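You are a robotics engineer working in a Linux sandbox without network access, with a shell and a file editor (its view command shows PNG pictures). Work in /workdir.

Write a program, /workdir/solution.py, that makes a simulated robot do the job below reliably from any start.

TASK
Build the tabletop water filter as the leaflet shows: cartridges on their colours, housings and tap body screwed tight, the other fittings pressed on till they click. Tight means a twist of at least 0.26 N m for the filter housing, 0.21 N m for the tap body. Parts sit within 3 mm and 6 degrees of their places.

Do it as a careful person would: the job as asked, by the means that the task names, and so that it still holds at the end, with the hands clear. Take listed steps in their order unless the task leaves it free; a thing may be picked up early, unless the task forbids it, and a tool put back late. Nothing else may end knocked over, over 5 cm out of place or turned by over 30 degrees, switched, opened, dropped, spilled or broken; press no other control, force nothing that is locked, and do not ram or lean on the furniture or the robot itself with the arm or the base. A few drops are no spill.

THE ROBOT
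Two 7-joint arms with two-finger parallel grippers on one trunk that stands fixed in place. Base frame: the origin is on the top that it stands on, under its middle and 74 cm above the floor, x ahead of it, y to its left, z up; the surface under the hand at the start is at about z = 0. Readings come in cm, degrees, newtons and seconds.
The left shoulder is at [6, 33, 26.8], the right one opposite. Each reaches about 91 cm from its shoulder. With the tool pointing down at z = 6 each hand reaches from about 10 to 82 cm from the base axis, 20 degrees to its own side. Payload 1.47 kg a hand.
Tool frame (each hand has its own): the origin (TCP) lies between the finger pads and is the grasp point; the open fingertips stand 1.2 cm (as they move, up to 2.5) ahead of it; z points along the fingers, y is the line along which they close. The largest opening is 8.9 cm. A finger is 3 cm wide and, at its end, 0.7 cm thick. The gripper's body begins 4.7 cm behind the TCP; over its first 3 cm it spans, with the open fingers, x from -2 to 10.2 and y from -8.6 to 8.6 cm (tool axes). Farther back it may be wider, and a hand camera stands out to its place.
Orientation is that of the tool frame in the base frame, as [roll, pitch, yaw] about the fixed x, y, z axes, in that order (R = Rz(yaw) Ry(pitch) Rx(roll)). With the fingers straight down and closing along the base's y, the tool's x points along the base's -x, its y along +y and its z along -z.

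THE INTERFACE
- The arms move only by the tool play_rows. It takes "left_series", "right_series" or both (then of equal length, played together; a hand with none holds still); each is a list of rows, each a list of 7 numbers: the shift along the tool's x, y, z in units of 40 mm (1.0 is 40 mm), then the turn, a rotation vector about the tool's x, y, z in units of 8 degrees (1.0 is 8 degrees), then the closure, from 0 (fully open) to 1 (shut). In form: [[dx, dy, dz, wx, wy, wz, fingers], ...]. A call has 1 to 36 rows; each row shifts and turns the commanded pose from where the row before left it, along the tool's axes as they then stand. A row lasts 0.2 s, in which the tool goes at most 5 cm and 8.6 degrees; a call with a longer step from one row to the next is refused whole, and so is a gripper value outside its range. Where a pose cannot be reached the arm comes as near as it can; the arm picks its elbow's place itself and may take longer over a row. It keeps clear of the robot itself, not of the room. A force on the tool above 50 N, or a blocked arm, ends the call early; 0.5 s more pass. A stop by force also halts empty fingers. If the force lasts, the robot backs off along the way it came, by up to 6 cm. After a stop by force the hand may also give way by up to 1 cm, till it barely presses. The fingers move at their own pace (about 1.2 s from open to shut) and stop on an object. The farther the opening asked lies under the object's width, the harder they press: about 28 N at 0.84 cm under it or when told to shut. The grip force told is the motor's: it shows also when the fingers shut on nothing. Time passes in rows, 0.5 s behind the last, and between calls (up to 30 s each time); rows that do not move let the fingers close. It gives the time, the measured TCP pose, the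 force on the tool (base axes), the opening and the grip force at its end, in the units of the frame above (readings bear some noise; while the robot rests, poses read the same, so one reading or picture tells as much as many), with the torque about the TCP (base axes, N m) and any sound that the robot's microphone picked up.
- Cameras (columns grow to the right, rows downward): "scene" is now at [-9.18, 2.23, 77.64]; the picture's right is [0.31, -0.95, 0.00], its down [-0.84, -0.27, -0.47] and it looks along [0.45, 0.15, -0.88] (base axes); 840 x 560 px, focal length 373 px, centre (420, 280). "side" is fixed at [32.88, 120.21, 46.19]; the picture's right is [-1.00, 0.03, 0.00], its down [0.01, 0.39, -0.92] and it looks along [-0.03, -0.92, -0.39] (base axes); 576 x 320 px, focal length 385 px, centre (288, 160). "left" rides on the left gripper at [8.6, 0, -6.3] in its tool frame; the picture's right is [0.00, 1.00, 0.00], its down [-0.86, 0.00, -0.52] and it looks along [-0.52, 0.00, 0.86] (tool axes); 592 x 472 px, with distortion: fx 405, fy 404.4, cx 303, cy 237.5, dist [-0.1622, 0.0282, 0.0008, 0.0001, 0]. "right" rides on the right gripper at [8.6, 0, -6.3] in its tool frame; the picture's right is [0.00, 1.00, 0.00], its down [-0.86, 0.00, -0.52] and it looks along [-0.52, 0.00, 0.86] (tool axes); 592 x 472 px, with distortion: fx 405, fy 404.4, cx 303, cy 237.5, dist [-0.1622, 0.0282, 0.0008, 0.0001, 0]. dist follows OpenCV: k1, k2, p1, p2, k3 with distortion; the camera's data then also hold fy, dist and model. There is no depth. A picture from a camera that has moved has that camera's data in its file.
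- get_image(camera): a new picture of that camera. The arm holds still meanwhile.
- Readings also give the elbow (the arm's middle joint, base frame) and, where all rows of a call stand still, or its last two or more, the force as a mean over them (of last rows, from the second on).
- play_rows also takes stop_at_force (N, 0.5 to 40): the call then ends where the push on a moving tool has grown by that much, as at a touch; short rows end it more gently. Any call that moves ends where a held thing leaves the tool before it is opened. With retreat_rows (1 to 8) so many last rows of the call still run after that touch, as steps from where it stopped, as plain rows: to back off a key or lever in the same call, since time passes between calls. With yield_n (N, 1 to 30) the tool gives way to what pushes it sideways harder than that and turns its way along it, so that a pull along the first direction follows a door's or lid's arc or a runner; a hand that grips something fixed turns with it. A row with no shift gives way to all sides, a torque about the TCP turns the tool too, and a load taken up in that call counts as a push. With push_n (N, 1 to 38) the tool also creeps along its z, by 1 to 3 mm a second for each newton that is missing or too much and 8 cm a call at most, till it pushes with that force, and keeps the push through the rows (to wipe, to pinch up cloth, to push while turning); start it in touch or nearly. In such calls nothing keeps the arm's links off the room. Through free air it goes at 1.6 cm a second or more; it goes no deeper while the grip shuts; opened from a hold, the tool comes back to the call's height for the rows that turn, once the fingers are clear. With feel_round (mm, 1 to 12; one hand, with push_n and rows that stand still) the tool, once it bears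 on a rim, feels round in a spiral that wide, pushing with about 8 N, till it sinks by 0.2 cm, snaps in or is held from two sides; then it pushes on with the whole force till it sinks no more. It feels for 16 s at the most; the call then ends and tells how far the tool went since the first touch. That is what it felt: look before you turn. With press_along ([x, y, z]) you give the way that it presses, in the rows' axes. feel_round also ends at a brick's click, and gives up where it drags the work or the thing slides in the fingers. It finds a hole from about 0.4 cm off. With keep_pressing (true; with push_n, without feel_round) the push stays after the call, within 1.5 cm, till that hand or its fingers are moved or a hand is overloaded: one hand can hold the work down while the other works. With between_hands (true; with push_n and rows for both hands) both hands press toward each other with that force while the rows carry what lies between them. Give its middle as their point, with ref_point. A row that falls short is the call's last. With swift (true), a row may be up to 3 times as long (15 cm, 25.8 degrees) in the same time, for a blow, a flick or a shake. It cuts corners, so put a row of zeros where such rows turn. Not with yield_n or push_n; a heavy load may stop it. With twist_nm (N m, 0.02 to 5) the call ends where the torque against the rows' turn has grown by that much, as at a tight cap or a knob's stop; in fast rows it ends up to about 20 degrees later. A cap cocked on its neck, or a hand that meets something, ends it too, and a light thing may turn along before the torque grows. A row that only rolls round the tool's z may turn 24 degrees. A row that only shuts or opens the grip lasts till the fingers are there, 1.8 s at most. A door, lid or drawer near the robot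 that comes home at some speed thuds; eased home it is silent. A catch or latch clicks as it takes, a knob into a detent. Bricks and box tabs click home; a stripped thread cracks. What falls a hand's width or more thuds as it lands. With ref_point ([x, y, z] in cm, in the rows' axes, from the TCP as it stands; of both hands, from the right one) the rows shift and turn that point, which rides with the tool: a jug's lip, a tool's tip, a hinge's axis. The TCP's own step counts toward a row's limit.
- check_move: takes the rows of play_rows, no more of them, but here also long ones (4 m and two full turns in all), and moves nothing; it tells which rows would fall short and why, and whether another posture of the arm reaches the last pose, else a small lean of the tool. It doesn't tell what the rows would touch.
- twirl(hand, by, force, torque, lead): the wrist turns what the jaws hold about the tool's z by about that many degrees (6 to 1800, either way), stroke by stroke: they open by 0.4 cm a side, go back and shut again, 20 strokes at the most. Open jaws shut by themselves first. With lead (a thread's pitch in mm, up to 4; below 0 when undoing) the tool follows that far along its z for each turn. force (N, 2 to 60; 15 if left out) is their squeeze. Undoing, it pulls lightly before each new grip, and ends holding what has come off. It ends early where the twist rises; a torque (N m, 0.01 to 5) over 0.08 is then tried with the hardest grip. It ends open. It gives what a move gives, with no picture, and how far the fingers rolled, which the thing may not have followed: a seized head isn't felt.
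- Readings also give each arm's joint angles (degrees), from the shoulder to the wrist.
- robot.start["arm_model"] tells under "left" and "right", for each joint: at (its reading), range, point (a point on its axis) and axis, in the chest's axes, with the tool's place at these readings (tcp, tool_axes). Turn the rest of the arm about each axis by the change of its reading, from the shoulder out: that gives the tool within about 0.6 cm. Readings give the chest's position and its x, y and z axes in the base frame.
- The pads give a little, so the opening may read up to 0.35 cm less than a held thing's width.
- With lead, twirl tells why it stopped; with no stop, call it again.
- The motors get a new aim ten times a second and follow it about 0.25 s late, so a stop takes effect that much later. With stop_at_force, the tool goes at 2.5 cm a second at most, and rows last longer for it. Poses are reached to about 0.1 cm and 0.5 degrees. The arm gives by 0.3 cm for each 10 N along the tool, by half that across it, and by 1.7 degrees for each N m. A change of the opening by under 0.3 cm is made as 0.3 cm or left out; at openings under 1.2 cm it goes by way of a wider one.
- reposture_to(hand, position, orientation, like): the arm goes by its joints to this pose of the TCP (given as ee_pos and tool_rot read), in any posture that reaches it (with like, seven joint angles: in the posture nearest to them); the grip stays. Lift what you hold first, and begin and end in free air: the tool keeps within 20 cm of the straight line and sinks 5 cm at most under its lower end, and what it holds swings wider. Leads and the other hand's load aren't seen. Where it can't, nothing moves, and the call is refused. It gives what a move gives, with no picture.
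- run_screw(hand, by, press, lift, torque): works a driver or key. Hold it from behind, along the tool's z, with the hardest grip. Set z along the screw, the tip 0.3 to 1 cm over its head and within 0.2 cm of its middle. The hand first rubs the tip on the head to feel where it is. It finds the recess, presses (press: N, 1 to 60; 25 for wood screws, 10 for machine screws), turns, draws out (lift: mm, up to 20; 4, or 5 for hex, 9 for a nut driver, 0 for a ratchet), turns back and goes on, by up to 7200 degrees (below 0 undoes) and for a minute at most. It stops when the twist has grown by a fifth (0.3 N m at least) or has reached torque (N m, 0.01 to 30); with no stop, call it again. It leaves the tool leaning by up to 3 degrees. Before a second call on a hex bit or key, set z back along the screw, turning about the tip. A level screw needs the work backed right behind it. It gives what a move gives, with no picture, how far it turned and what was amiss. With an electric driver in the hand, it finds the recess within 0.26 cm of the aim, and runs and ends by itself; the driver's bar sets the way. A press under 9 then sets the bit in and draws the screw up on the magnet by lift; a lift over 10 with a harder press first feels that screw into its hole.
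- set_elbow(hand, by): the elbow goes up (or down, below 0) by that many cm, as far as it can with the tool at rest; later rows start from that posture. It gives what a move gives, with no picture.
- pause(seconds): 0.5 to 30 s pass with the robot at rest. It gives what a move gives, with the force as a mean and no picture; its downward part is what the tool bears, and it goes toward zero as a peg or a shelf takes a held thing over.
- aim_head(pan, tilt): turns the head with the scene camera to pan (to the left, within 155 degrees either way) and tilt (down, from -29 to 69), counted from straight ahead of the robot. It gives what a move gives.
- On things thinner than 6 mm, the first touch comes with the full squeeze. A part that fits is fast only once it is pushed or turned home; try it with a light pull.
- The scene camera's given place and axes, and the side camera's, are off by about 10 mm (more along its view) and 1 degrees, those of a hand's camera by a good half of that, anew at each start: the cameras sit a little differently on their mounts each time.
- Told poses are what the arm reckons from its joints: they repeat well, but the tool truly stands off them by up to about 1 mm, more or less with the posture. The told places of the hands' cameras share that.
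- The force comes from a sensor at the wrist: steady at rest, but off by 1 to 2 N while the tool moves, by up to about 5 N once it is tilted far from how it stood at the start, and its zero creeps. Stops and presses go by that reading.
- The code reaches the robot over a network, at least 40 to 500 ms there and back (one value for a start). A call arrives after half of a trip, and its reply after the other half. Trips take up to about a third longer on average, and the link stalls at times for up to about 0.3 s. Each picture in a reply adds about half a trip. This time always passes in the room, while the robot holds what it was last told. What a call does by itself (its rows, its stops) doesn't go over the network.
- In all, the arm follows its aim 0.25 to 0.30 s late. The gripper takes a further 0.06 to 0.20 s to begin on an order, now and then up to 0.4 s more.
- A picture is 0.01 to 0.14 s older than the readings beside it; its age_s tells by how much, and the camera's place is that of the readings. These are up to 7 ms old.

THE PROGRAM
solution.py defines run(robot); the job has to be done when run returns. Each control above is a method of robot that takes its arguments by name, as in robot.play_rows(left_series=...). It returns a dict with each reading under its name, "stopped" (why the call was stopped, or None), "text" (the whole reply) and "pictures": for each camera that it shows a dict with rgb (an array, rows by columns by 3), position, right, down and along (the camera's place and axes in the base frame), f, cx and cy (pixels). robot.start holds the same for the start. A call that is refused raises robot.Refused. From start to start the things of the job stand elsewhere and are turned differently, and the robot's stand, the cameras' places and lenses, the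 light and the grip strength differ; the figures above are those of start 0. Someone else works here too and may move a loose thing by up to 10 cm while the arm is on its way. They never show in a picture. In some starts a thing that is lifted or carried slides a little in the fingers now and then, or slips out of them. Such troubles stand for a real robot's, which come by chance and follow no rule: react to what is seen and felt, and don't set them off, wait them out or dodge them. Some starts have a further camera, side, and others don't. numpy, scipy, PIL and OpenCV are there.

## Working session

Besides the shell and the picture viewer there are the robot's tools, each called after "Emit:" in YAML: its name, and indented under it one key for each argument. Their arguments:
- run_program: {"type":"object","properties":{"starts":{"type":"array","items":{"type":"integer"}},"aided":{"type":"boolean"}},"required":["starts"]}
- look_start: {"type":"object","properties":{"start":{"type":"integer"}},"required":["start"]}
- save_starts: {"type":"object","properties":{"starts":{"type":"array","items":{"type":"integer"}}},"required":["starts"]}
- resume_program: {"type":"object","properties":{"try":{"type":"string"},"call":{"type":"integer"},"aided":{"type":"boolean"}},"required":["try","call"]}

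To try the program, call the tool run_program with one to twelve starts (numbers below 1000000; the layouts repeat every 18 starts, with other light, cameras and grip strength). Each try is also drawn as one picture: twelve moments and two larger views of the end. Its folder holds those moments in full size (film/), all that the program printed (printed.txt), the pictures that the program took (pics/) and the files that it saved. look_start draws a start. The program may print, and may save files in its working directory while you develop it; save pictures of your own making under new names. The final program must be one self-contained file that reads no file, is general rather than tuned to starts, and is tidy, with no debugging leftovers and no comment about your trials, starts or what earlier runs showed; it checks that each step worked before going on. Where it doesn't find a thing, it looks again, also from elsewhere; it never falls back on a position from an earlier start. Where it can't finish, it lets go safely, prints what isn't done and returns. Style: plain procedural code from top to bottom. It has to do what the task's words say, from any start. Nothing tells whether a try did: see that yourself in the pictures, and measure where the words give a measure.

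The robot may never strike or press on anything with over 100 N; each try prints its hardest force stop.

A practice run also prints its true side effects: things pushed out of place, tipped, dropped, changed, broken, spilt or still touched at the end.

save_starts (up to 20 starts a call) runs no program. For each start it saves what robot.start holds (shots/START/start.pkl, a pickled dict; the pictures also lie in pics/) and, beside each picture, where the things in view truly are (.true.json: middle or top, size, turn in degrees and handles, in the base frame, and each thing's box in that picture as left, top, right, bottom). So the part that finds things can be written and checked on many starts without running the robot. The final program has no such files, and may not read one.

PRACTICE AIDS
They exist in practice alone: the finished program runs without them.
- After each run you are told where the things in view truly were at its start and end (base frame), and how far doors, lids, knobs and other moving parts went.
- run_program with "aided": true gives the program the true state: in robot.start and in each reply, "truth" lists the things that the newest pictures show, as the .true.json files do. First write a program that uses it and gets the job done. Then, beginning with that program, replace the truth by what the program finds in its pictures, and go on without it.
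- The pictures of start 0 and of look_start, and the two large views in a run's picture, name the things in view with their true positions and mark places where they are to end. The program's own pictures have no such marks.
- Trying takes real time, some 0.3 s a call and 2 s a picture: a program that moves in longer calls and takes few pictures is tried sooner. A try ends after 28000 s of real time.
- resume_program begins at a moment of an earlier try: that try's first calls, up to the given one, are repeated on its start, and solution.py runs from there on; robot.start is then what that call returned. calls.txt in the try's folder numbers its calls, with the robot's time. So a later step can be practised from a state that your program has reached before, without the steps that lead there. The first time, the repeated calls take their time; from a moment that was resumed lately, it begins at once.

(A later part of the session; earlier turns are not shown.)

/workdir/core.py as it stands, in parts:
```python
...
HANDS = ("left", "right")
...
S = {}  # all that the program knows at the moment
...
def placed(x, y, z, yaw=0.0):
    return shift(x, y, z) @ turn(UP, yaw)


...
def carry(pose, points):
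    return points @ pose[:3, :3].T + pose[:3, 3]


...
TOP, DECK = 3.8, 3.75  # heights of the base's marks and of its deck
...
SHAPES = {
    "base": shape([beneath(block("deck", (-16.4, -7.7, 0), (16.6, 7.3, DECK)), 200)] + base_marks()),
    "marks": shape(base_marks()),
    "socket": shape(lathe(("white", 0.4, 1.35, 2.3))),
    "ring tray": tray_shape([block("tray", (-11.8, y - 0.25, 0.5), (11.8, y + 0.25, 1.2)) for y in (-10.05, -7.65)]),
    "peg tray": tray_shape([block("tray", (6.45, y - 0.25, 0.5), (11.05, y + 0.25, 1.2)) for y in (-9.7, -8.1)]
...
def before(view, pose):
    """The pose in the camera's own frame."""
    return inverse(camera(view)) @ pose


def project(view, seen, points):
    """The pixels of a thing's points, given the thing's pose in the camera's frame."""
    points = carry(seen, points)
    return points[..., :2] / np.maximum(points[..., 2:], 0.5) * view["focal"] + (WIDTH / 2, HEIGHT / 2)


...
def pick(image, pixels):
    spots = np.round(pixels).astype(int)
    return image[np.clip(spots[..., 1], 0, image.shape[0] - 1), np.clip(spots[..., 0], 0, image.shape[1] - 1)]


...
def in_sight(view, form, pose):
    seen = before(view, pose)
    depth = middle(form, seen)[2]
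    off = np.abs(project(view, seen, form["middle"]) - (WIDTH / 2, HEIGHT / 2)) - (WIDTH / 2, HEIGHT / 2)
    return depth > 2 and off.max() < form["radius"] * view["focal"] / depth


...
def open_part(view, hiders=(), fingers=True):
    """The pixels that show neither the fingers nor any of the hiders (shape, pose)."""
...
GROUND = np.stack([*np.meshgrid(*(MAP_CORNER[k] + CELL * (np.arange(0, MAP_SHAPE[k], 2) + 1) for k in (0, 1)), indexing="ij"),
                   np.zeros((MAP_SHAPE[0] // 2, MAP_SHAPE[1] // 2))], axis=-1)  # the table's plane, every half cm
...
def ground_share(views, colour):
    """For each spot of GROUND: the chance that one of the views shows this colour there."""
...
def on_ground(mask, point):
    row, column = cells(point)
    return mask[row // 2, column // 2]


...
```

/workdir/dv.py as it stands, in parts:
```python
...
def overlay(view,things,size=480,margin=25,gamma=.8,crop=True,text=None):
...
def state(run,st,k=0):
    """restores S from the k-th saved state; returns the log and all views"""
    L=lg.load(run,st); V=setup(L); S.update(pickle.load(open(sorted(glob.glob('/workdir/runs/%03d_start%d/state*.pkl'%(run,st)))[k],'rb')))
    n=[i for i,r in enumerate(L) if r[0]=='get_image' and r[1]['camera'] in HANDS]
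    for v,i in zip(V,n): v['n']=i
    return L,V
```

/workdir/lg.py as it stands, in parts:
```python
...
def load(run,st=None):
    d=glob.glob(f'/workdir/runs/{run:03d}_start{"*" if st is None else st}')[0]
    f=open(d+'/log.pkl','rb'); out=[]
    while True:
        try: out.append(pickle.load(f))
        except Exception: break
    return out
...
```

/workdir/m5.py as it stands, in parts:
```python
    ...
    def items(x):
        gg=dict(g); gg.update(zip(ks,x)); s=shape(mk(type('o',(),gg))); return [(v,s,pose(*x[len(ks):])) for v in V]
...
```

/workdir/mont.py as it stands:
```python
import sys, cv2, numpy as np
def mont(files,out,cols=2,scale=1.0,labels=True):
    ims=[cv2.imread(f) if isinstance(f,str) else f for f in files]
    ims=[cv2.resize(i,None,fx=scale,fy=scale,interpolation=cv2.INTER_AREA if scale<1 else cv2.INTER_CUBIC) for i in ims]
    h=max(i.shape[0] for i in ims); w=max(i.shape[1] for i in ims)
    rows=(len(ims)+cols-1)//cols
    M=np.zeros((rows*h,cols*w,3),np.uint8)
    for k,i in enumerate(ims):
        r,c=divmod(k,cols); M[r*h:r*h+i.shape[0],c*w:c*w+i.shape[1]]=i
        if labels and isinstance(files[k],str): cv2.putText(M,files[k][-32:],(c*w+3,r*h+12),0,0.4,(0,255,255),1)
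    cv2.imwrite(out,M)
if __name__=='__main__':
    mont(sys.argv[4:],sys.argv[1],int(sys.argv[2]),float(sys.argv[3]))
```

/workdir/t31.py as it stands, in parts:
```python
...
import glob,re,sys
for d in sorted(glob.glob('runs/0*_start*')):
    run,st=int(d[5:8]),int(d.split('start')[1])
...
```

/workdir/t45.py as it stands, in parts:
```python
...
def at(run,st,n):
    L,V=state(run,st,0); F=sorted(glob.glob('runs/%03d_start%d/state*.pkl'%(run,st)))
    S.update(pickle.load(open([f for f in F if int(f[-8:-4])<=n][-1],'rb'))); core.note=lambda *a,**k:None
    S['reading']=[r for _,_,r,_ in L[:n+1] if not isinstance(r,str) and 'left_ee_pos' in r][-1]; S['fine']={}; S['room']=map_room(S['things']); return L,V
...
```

```bash
cd /workdir && cat dv.py lg.py cl.sh; cat t10.py; ls runs | tr '\n' ' '; . ./cl.sh; cl runs/014_start31/notes.txt 170 | grep -E '^[0-9]' | head -70
```

```text
# dev helpers on top of core
from core import *
import core,lg,pickle,time
from mont import mont
np.set_printoptions(precision=2,suppress=True,linewidth=170)
def setup(L):
    S.clear(); S.update(reading=L[0][2],views=[],fine={}); learn_arms(L[0][2]); V=[]
    for h,p,r,t in lg.pics(L):
        if h in HANDS: S['reading']=r; v=make_view(h,p); v['truth']=t; V.append(v)
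    S['views']=V; return V
def overlay(view,things,size=480,margin=25,gamma=.8,crop=True,text=None):
    Q=[project(view,before(view,p),outline(view,f,before(view,p),500)[0]) for f,p in things]; Q=np.vstack(Q+[np.zeros((0,2))])
    if crop and len(Q): lo=np.maximum(Q.min(0)-margin,0).astype(int); hi=np.minimum(Q.max(0)+margin,(WIDTH,HEIGHT)).astype(int)
    else: lo,hi=np.array([0,0]),np.array([WIDTH,HEIGHT])
    zoom=size/max(hi-lo)
    im=cv2.resize((255*(view['image'][lo[1]:hi[1],lo[0]:hi[0],::-1]/255.)**gamma).astype(np.uint8),None,fx=zoom,fy=zoom,interpolation=cv2.INTER_CUBIC)
    for q in Q: cv2.circle(im,tuple(np.round(((q-lo+.5)*zoom-.5)*8).astype(int)),5,(0,255,0),-1,cv2.LINE_AA,3)
    im=cv2.rotate(im,cv2.ROTATE_180)
    if text: cv2.putText(im,text,(3,14),0,.5,(0,255,255),1,cv2.LINE_AA)
    return im
def tbase(L):
    t=[t for t in L[0][2]['truth'] if t['name']=='filter base'][0]; return placed(*t['centre'][:2],0,t['yaw'])
def six(p): return np.r_[p[:3,3],turn_vector(p)]
def setup6(st):
    L=lg.load(6,st); V=setup(L); b,c=pickle.load(open('/workdir/c6.pkl','rb'))[st]
    for h in HANDS: S[h].update(c[h])
    S['things']=[{'kind':'base','pose':b}]; return L,V,b
def mapimg(H,scale=12):
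    im=cv2.applyColorMap(np.clip(np.sqrt(np.maximum(H,0)/scale)*255,0,255).astype(np.uint8),cv2.COLORMAP_TURBO)
    return np.ascontiguousarray(im[160:560,200:860][::-1,::-1])
import glob
def state(run,st,k=0):
    """restores S from the k-th saved state; returns the log and all views"""
    L=lg.load(run,st); V=setup(L); S.update(pickle.load(open(sorted(glob.glob('/workdir/runs/%03d_start%d/state*.pkl'%(run,st)))[k],'rb')))
    n=[i for i,r in enumerate(L) if r[0]=='get_image' and r[1]['camera'] in HANDS]
    for v,i in zip(V,n): v['n']=i
    return L,V
import pickle,glob,numpy as np
def load(run,st=None):
    d=glob.glob(f'/workdir/runs/{run:03d}_start{"*" if st is None else st}')[0]
    f=open(d+'/log.pkl','rb'); out=[]
    while True:
        try: out.append(pickle.load(f))
        except Exception: break
    return out
def pics(L):
    """[(hand, picture, readings before, truth)]"""
    out=[]; rd=L[0][2]
    for n,kw,r,cpu in L[1:]:
        if isinstance(r,str): continue
        if n=='get_image': out.append((kw['camera'],r['pictures'][kw['camera']],rd,r.get('truth')))
        elif 'left_ee_pos' in r: rd=r
    return out
cl () 
{ 
    sed -E 's/ \| (left|right) joints allow[^/]*//; s/the force on the tool changed by as much as was asked.*/FORCE/; s/ (left|right) joints allow[^/]*//' $1 | cut -c1-${2:-200}
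}
from dv import *
import sys
core.note=lambda *a,**k:None
def world(st):
    S.clear(); S.update(pickle.load(open('/workdir/w/w%d.pkl'%st,'rb')))
    if st==0 and not any(t['kind']=='black cartridge' for t in S['things']): S['things'].append({'kind':'black cartridge','pose':placed(35.4,73.8,0)})
    choose_park(115); S['deadline']=1e9; S['busy']=None; [S[h].setdefault('zero',np.zeros(6)) for h in HANDS]
    return None,None,S['base']['pose']
def job(b,line):
    t0=time.process_time()
    for kind,loc in STEPS:
        c=[t for t in S['things'] if t['kind']==kind and not t.get('done')]; t=c[0]; line+=' |'+kind[:3]; t1=time.process_time()
        for k in range(4):
            try: w=plan(t,b@loc,[])
            except Trouble as e: line+=' FAIL(%s)'%str(e)[8:14]; break
            T1,T2=t['pose']@w['grasp'],w['goal']@w['grasp']
            line+=' '+w['hand'][0]+('%.0f/%.0f'%(lean(T1),lean(T2)) if lean(T1)>2 or lean(T2)>2 else '')+('@%.0f'%bearing((inverse(b)@T2)[:3,0]) if w['final'] and kind.split()[-1] in('body','knob') else '')+('!' if w['gap']<.4 else '')
            t['pose']=w['goal']; S['busy']=w['hand']
            if w['final']: break
        else: line+=' LOOP'
        t['done']=True; t['pose']=b@loc
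        if time.process_time()-t1>5: line+='[%.0fs]'%(time.process_time()-t1)
    print(line,'%.0fs'%(time.process_time()-t0),flush=True)
if __name__=='__main__':
  for st in map(int,sys.argv[1:]):
    L,V,b=world(st); job(b,'%d'%st)
def why(hand,pose,width,room):
    angles=posture(hand,pose)
    if angles is None: return 'noIK %s'%polar(hand,pose).round()
    g,balls=self_gap(hand,angles,hand_points(width)[::3],parked_robot(hand))
    return '%s m%.0f gap%.1f head%.1f'%(angles.round(),joint_margin(hand,angles),g,headroom(room['widest'],balls[12:,:3]-balls[12:,3:]*UP))
002_start0 003_start0 004_start0 005_start16 005_start2 005_start6 005_start9 006_start0 006_start1 006_start10 006_start11 006_start2 006_start3 006_start4 006_start5 006_start6 006_start7 006_start8 006_start9 007_start1 007_start18 007_start4 007_start8 007_start9 008_start12 008_start13 008_start14 009_start15 009_start16 009_start17 010_start19 010_start20 010_start21 010_start22 011_start23 011_start24 011_start25 011_start26 012_start24 013_start6 014_start31 014_start41 014_start42 014_start44 27 57 calibrated right 0.65 0.42
39 84 calibrated left 0.65 0.42
42 92 things [base ring  peg t housi housi housi green yello miner ring ring ring red e orang flow  gauge drip  tap w tap b drip  spout]
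42 92 PLAN ring left True 15.0 14.6 0.80 0.80 [26.3 55.0 1.20]
45 108 see ring 0.73 [-0.01 -0.05 -0.02 0.05 -0.15 -0.51]
46 112 down ring -0.22 [-0.10 -0.03 0.20 0.32 -0.05 0.10] None
47 114 grip ring 0.49 26.5
49 119 held ring 0.54 [-0.26 0.11 -0.03 0.91 -6.26 3.27] | 0.74 [-0.15 0.19 -0.20 4.38 -10.0 3.75]
49 119 base base 0.76 279 [0 -0.01 0.02 0.02 -0.01 0.02]
51 121 held ring 0.78 [0.11 0.04 0 -0.41 -0.30 2.08] | 0.78 [0.12 0.03 -0.03 -0.43 -0.06 2.06]
51 121 base base 0.81 268 [0.02 -0.01 -0.02 0.02 -0.01 0.01]
52 124 touch ring 0.03 [0.07 0.01] [-0.10 -0.40 0 0.06 0 -0.03] 
55 128 base base 0.82 270 [-0.01 0 0.02 0.01 0 0.01]
55 128 after ring 0.68 [-0.02 0.07 -0.05 -0.34 -0.44 0.83] true [0.09 -0.09 -0.10 0 144.0]
55 128 PLAN ring left True 15.0 14.7 0.80 0.80 [26.3 63.6 1.20]
60 139 see ring 0.72 [0.15 -0.08 -0.01 0.05 0.07 3.80]
61 142 down ring -0.22 [-0.07 -0.02 0.21 -0.08 -0.08 -0.19] None
62 144 grip ring 0.40 25.4
65 156 held ring 0.78 [-0.21 0.18 -0.06 -1.45 -1.29 3.54] | 0.79 [-0.14 0.13 -0.25 -0.31 -0.58 2.70]
65 156 base base 0.75 267 [-0.01 0.02 -0.01 -0.02 0.02 0]
66 159 touch ring -0.01 [-0.06 0.07] [0 -0.20 -0.20 0.03 -0.02 0] 
69 162 base base 0.76 255 [-0.01 -0.04 0.06 -0.01 0.02 -0.02]
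69 162 after ring 0.78 [0.07 0.03 -0.02 0.25 -0.08 0.20] true [-0.08 0.05 -0.10 0 11.0]
69 162 PLAN ring left True 15.0 14.7 0.80 0.80 [26.3 46.4 1.20]
71 167 see ring 0.69 [-0.16 -0.18 -0.01 -0.02 -0.12 1.47]
72 171 down ring -0.32 [-0.10 0.04 0.30 0.16 -0.01 -0.10] None
73 173 grip ring 0.36 25.7
77 179 held ring 0.77 [-0.17 0.15 -0.03 1.31 -1.15 3.39] | 0.77 [-0.17 0.13 -0.11 2.06 -0.96 2.58]
77 179 base base 0.74 166 [-0.10 -0.01 -0.09 0 0 -0.09]
78 182 touch ring 0.04 [0.01 0.04] [-0.10 0 0.10 0 0 0.01] 
81 185 base base 0.77 143 [0 0.01 -0.01 0 0 0.02]
81 185 after ring 0.71 [0.01 0 0.72 3.77 -13.5 -2.78] true [0.06 -0.06 -0.30 14.0 -64.0]
81 185 TROUBLE no fingertip gets at the ring
82 187 ERROR ring Trouble('no hand finds a way to move it') 
82 187 PLAN yellow cartridge left True 15.0 14.8 3.80 0.80 [37.0 45.9 0.51]
84 196 see yellow cartridge 0.65 [-0.26 -0.32 -0.01 -0.04 -0.04 0.32]
85 200 down yellow cartridge -0.01 [0.04 -0.02 0.02 0.05 -0.01 0.01] None
86 202 grip yellow cartridge 3.73 26.9
90 209 held yellow cartridge 0.61 [-0.05 0.01 0 0.08 0.13 0.34] | 0.60 [-0.06 0.01 0.01 0.14 0.18 0.19]
90 209 base base 0.79 134 [0 -0.06 0.05 0 0.01 0.10]
91 215 touch yellow cartridge -0.06 [-0.04 -0.03] [-0.10 0 0.60 0.01 0.04 0.01] 
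94 218 base base 0.79 129 [-0.01 0 0 0 0 -0.02]
94 218 after yellow cartridge 0.68 [0.03 -0.03 -0.06 -0.04 -0.52 0.40] true [-0.01 0.01 -0.10 0 -136.0]
112 256 finds black cartridge [[0.40 [46.1 50.9 2.00] -0.12]]
112 256 ERROR black cartridge Trouble('no hand finds a way to move it')  
112 256 PLAN green cartridge left True 0 0.24 3.80 0.80 [33.9 56.1 0.51]
115 274 see green cartridge 0.72 [-0.49 -0.29 -0.01 0.11 -0.05 1.87]
116 278 down green cartridge 0.02 [0 -0.02 -0.02 0.05 -0.21 0.19] None
117 280 grip green cartridge 3.76 28.7
121 285 held green cartridge 0.64 [0 0 -0.01 -0.12 0.26 -0.60] | 0.63 [0 0 -0.01 -0.20 0.30 -1.34]
121 285 base base 0.79 83 [-0.01 -0.05 -0.02 0 0 -0.04]
122 291 touch green cartridge 0.07 [0.06 0.03] [-0.20 0.20 0.90 -0.03 0.01 0] 
125 293 base base 0.73 164 [-0.01 0.01 -0.04 0.01 -0.01 -0.06]
125 293 after green cartridge 0.68 [-0.07 -0.06 0.05 -0.48 0.30 0.95] true [0.04 0 -0.10 0 49.0]
125 293 PLAN housing left False 0 0 5.60 0.80 [43.6 55.0 0.50]
129 301 see housing 0.62 [-0.41 -0.09 0.07 0.36 -0.34 -3.08]
130 305 down housing -0.08 [0.02 -0.09 0.08 0.03 -0.19 -0.15] None
131 308 grip housing 5.48 27.2
137 318 held housing 0.43 [-0.01 0.01 -0.02 0.06 0.41 0.13] | 0.44 [-0.01 0.01 -0.02 0.07 0.45 0.20]
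138 322 set housing 0.17
140 325 PLAN housing right True 0 0.23 5.60 0.80 [13.8 6.26 0]
148 347 see housing 0.65 [-0.07 -0.04 0.09 -0.23 0.58 0.70]
149 351 down housing 0.03 [0.07 -0.07 -0.03 0.08 0.27 -0.03] None
150 354 grip housing 5.51 26.9
152 357 held housing 0.56 [-0.09 -0.01 -0.05 -0.01 -0.13 0.03] | 0.56 [-0.08 -0.01 -0.06 -0.03 -0.17 0.11]
152 357 base base 0.77 95 [-0.04 0.03 0.06 0.01 0 0.26]
154 362 held housing 0.60 [0.01 0.01 -0.03 -0.11 -0.21 0.19] | 0.60 [0.03 0.01 -0.04 -0.10 -0.28 0.33]
154 362 base base 0.74 81 [0.03 -0.01 0 0.01 0 0.03]
155 366 touch housing 0.85 [-0.01 0] [-0.30 -0.50 0.80 -0.05 -0.03 -0.01] 
156 371 stroke housing 159.9 159.9 0.11 [-0.01 -0.09 -0.11] [1.40 4.90 2.80 0.09 0.18 0.02] False
```

```bash
cd /workdir && cat > t46.py <<'E'
from t45 import *
L,V=at(14,31,42)
print([ (t['name'],np.round(t['centre'],1).tolist()) for t in L[0][2]['truth'] if 'cartr' in t['name']])
p=placed(57.7,47.7,0)
print('table',on_ground(S['table'],np.array([57.7,47.7,0])), 'rows',GROUND[np.flatnonzero(S['table'].any(1))[[0,-1]],0,0],'cols',GROUND[0,np.flatnonzero(S['table'].any(0))[[0,-1]],1])
ims=[]
for v in V:
    if v['n']<=112 and (v['n']<=42 or v['n']>94) and in_sight(v,SHAPES['black cartridge'],p):
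        ims.append(overlay(v,[(SHAPES['black cartridge'],p)],size=400,crop=False,text=str(v['n'])))
print(len(ims))
m=(S['table']*120+S['bare']*120).astype(np.uint8)[80:280,100:440][::-1,::-1]
ims.append(cv2.cvtColor(cv2.resize(m,(400,235)),cv2.COLOR_GRAY2BGR))
mont(ims,'v/a.png',3)
E
python3 t46.py; cat mont.py
```

```text
[('yellow cartridge', [37.1, 45.8, 5.1]), ('black cartridge', [57.7, 47.7, 4.6]), ('green cartridge', [34.0, 56.1, 5.1])]
table False rows [-5.25 55.75] cols [-26.25  80.75]
8
import sys, cv2, numpy as np
def mont(files,out,cols=2,scale=1.0,labels=True):
    ims=[cv2.imread(f) if isinstance(f,str) else f for f in files]
    ims=[cv2.resize(i,None,fx=scale,fy=scale,interpolation=cv2.INTER_AREA if scale<1 else cv2.INTER_CUBIC) for i in ims]
    h=max(i.shape[0] for i in ims); w=max(i.shape[1] for i in ims)
    rows=(len(ims)+cols-1)//cols
    M=np.zeros((rows*h,cols*w,3),np.uint8)
    for k,i in enumerate(ims):
        r,c=divmod(k,cols); M[r*h:r*h+i.shape[0],c*w:c*w+i.shape[1]]=i
        if labels and isinstance(files[k],str): cv2.putText(M,files[k][-32:],(c*w+3,r*h+12),0,0.4,(0,255,255),1)
    cv2.imwrite(out,M)
if __name__=='__main__':
    mont(sys.argv[4:],sys.argv[1],int(sys.argv[2]),float(sys.argv[3]))
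```

View /workdir/v/a.png

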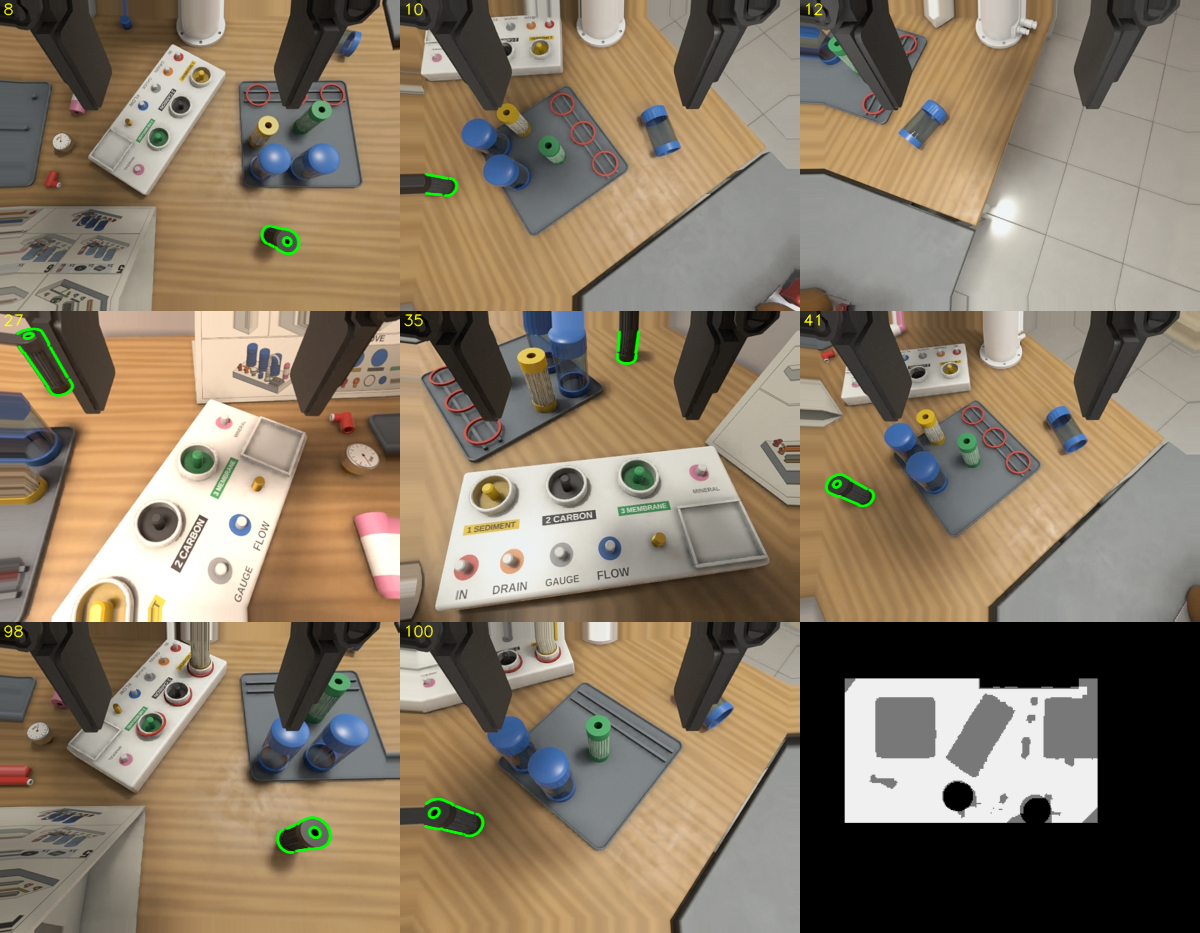

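```bash
cd /workdir && cat > t47.py <<'E'
from dv import *
import glob,json,os
core.note=lambda *a,**k:None
ims=[];out={}
for d in sorted(glob.glob('runs/0*_start*')):
    run,st=int(d[5:8]),int(d.split('start')[1])
    if run<7 or not glob.glob(d+'/state*.pkl'): continue
    try: L,V=state(run,st,0)
    except Exception as e: print(d,e); continue
    n0=int(sorted(glob.glob(d+'/state*.pkl'))[0][-8:-4]); V=[v for v in V if v['n']<=n0]
    if len(V)<10: continue
    wood,grey=ground_share(V,'wood'),ground_share(V,'tray')
    im=np.dstack([grey*255,S['table']*90,wood*255]).astype(np.uint8)[60:300,40:440][::-1,::-1].copy()
    cv2.putText(im,'%d/%d'%(st,st%18),(3,14),0,.5,(255,255,255),1); ims.append(im)
    out[(run,st)]=(wood.astype(np.float16),grey.astype(np.float16),S['base']['pose'])
pickle.dump(out,open('wood.pkl','wb')); print(len(ims))
mont(ims[:24],'v/a.png',4)
E
python3 t47.py; python3 - <<'E'
import json,glob,numpy as np
P=[]
for st in range(18):
    seen={}
    for f in glob.glob(f'/workdir/shots/{st}/**/*.true.json',recursive=True):
        J=json.load(open(f)); J=J['things'] if isinstance(J,dict) and 'things' in J else J
        for t in J:
            c=t.get('centre') or t.get('middle')
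            if c: seen[(t['name'],round(c[0]),round(c[1]))]=c
    c=np.array([v for k,v in seen.items()]); 
    if len(c): print(st,len(c),c.min(0).round(),c.max(0).round(),sorted({k[0] for k in seen})[:0])
E
```

```text
23
0 16 [ 12. -21.   1.] [56. 74.  6.] []
1 16 [ 12. -53.   1.] [51. 40.  6.] []
2 16 [ 16. -45.   1.] [54. 53.  6.] []
3 16 [  6. -62.   1.] [55. 37.  6.] []
4 16 [ 13. -53.   1.] [63. 44.  6.] []
5 16 [  7. -59.   1.] [58. 47.  6.] []
6 16 [  2. -47.   1.] [50. 49.  6.] []
7 16 [ 12. -33.   1.] [54. 64.  6.] []
8 16 [ 17. -62.   1.] [55. 42.  6.] []
9 16 [ 15. -36.   1.] [47. 60.  6.] []
10 16 [ 11. -46.   1.] [55. 39.  6.] []
11 16 [  7. -54.   1.] [58. 43.  6.] []
12 16 [  5. -23.   1.] [44. 73.  6.] []
13 16 [  5. -25.   1.] [58. 64.  6.] []
14 16 [ 21. -47.   1.] [53. 39.  6.] []
15 16 [  3. -48.   1.] [49. 39.  6.] []
16 16 [ 13. -48.   1.] [56. 50.  6.] []
17 16 [  4. -48.   1.] [45. 48.  6.] []
```

View /workdir/v/a.png

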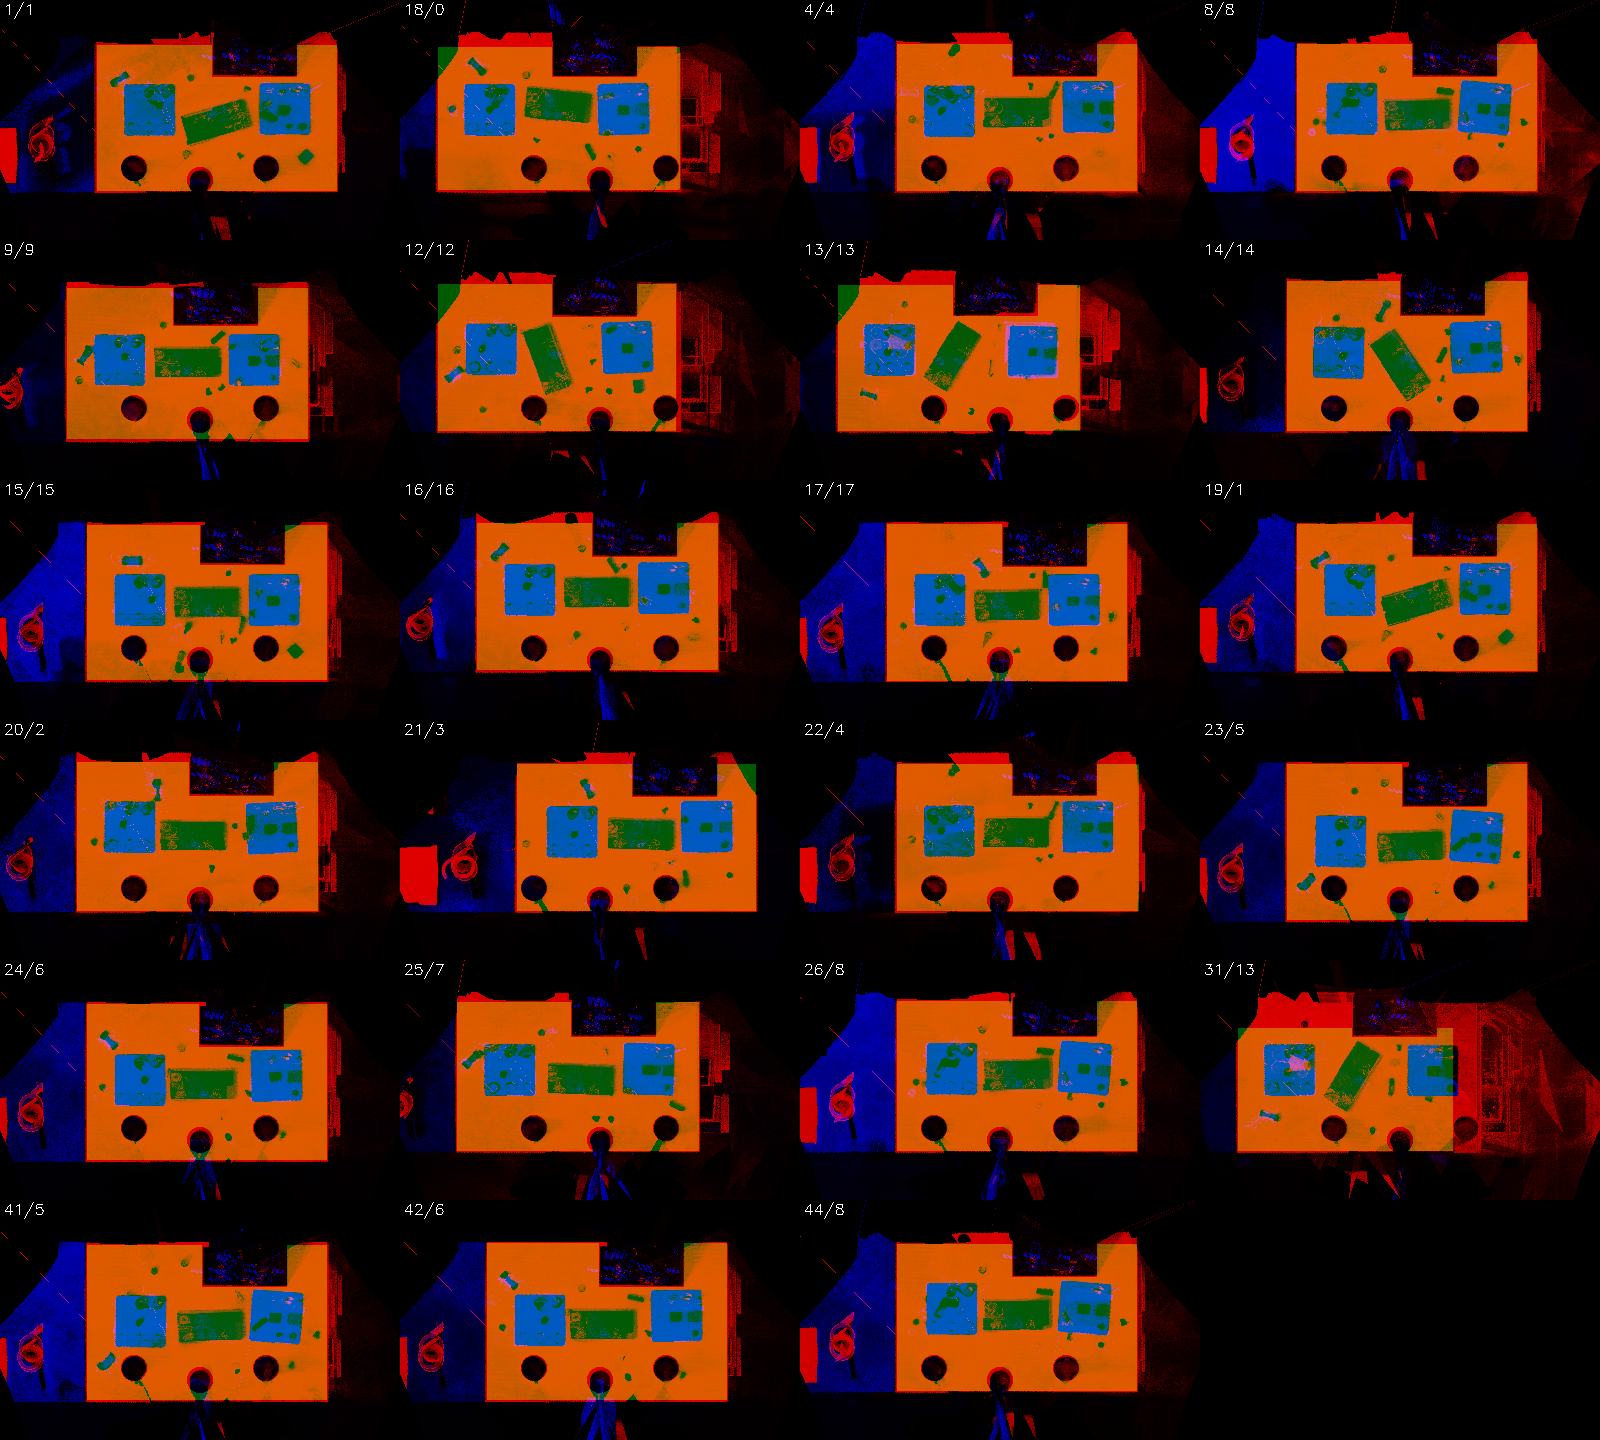

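```bash
cd /workdir && cat > t48.py <<'E'
from dv import *
import glob,json,os
core.note=lambda *a,**k:None
for d in sorted(glob.glob('runs/0*_start*')):
    run,st=int(d[5:8]),int(d.split('start')[1])
    if run<7 or not glob.glob(d+'/state*.pkl'): continue
    L,V=state(run,st,0)
    n0=int(sorted(glob.glob(d+'/state*.pkl'))[0][-8:-4]); V=[v for v in V if v['n']<=n0]
    if len(V)<10: continue
    b=S['base']['pose']; line='%2d'%st
    for h in HANDS:
        W=[v for v in V if v['hand']==h]; deck=np.array([(x,-2.0,TOP) for x in range(-15,5)]); px=[];wd=[]
        for v in W:
            m=open_part(v); q=project(v,before(v,b),deck); ok=pick(m,q)&(carry(before(v,b),deck)[:,2]>5); px.append(pick(v['image'],q)[ok])
            G=GROUND[S['bare']][::37]; q=project(v,before(v,np.eye(4)),G); ok=pick(m,q)&(carry(before(v,np.eye(4)),G)[:,2]>5); wd.append(pick(v['image'],q)[ok])
        px=np.vstack(px)+1.; wd=np.vstack(wd)+1.; un=px[px.max(1)<245]
        w2=np.median(un/un[:,1:2],0) if len(un)>5 else np.zeros(3); w=np.median(wd/wd[:,1:2],0)
        line+=' | %s now %.2f %.2f uncl %.2f %.2f (%3d/%3d) wood %.2f %.2f -> %.2f %.2f'%(h[0],*S[h]['white'][::2],*w2[::2],len(un),len(px),*w[::2],*(w/np.maximum(w2,.01))[::2])
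    print(line)
E
python3 t48.py
```

```text
 1 | l now 0.99 0.97 uncl 0.99 0.97 ( 72/ 72) wood 1.30 0.62 -> 1.31 0.64 | r now 1.02 0.98 uncl 1.02 0.97 ( 89/ 89) wood 1.33 0.65 -> 1.30 0.67
18 | l now 0.98 1.01 uncl 0.98 1.01 ( 83/ 83) wood 1.28 0.68 -> 1.31 0.67 | r now 0.97 1.00 uncl 0.97 1.00 ( 50/ 56) wood 1.26 0.68 -> 1.29 0.69
 4 | l now 1.06 0.93 uncl 1.05 0.93 ( 78/ 91) wood 1.34 0.63 -> 1.27 0.68 | r now 1.00 0.97 uncl 1.02 0.94 ( 10/100) wood 1.33 0.64 -> 1.30 0.68
 8 | l now 1.08 0.92 uncl 1.07 0.93 ( 84/ 84) wood 1.36 0.65 -> 1.27 0.70 | r now 1.01 0.98 uncl 1.01 0.97 ( 81/ 90) wood 1.33 0.65 -> 1.31 0.67
 9 | l now 1.04 0.93 uncl 1.04 0.93 ( 85/104) wood 1.35 0.61 -> 1.30 0.65 | r now 1.03 0.96 uncl 1.03 0.96 ( 52/ 84) wood 1.36 0.63 -> 1.32 0.66
12 | l now 1.07 0.89 uncl 1.07 0.89 ( 83/110) wood 1.38 0.59 -> 1.29 0.66 | r now 1.06 0.90 uncl 1.07 0.90 ( 58/ 70) wood 1.40 0.60 -> 1.31 0.67
13 | l now 0.98 0.98 uncl 0.99 0.97 ( 67/122) wood 1.27 0.66 -> 1.28 0.68 | r now 1.02 0.96 uncl 1.02 0.96 ( 46/ 72) wood 1.33 0.66 -> 1.30 0.69
14 | l now 1.01 0.96 uncl 1.02 0.96 ( 92/ 92) wood 1.34 0.63 -> 1.32 0.66 | r now 1.06 0.91 uncl 1.06 0.91 ( 79/ 87) wood 1.38 0.62 -> 1.30 0.68
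15 | l now 1.04 0.94 uncl 1.03 0.95 ( 85/ 85) wood 1.34 0.64 -> 1.30 0.68 | r now 1.04 0.96 uncl 1.04 0.96 ( 86/ 86) wood 1.38 0.64 -> 1.32 0.67
16 | l now 1.04 0.96 uncl 1.03 0.97 ( 95/ 95) wood 1.34 0.65 -> 1.30 0.67 | r now 1.00 1.01 uncl 1.00 1.01 ( 55/ 90) wood 1.30 0.69 -> 1.31 0.68
17 | l now 1.06 0.90 uncl 1.06 0.90 ( 86/ 86) wood 1.36 0.61 -> 1.29 0.68 | r now 0.90 1.00 uncl 0.90 1.00 ( 73/ 82) wood 1.17 0.68 -> 1.30 0.68
19 | l now 1.17 0.89 uncl 1.17 0.89 ( 73/ 73) wood 1.53 0.59 -> 1.30 0.66 | r now 1.05 0.94 uncl 1.05 0.94 ( 93/ 93) wood 1.38 0.63 -> 1.32 0.67
20 | l now 1.05 0.95 uncl 1.05 0.95 ( 91/ 91) wood 1.38 0.63 -> 1.31 0.66 | r now 1.06 0.95 uncl 1.06 0.95 ( 40/ 87) wood 1.41 0.63 -> 1.33 0.66
21 | l now 0.98 1.01 uncl 0.98 1.01 ( 79/ 79) wood 1.28 0.68 -> 1.31 0.67 | r now 0.97 1.01 uncl 0.97 1.01 ( 76/ 95) wood 1.25 0.71 -> 1.29 0.70
22 | l now 1.00 1.00 uncl 0.00 0.00 (  0/ 89) wood 1.33 0.65 -> 132.72 64.89 | r now 1.00 0.96 uncl 1.04 0.95 ( 37/ 97) wood 1.35 0.65 -> 1.30 0.68
23 | l now 1.02 0.95 uncl 1.02 0.95 ( 85/ 85) wood 1.31 0.64 -> 1.29 0.67 | r now 1.01 0.99 uncl 1.01 0.98 ( 79/ 86) wood 1.32 0.67 -> 1.30 0.68
24 | l now 1.02 0.97 uncl 1.02 0.97 ( 87/ 87) wood 1.32 0.65 -> 1.29 0.67 | r now 1.02 0.98 uncl 1.02 0.98 ( 83/ 85) wood 1.33 0.67 -> 1.30 0.68
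25 | l now 0.99 1.00 uncl 0.99 0.99 ( 77/ 88) wood 1.28 0.65 -> 1.30 0.65 | r now 1.00 0.98 uncl 1.00 0.98 ( 73/ 77) wood 1.31 0.65 -> 1.31 0.66
26 | l now 1.02 0.98 uncl 1.02 0.99 ( 79/ 91) wood 1.29 0.68 -> 1.26 0.69 | r now 0.98 1.01 uncl 0.98 1.01 ( 93/ 93) wood 1.28 0.69 -> 1.30 0.68
31 | l now 1.01 0.95 uncl 1.01 0.95 (127/127) wood 1.31 0.63 -> 1.29 0.66 | r now 1.00 0.91 uncl 1.12 0.89 ( 11/ 73) wood 1.48 0.60 -> 1.31 0.67
41 | l now 1.02 0.98 uncl 1.01 0.99 ( 81/ 81) wood 1.29 0.67 -> 1.27 0.68 | r now 0.98 1.00 uncl 0.98 1.00 ( 74/ 85) wood 1.27 0.68 -> 1.30 0.68
42 | l now 1.01 0.98 uncl 1.01 0.98 ( 71/ 90) wood 1.30 0.67 -> 1.29 0.68 | r now 1.04 0.96 uncl 1.04 0.96 ( 88/ 88) wood 1.36 0.64 -> 1.31 0.67
44 | l now 1.01 0.98 uncl 1.01 0.99 ( 78/ 90) wood 1.28 0.67 -> 1.28 0.68 | r now 1.02 0.96 uncl 1.03 0.95 ( 52/ 95) wood 1.35 0.64 -> 1.32 0.67
```

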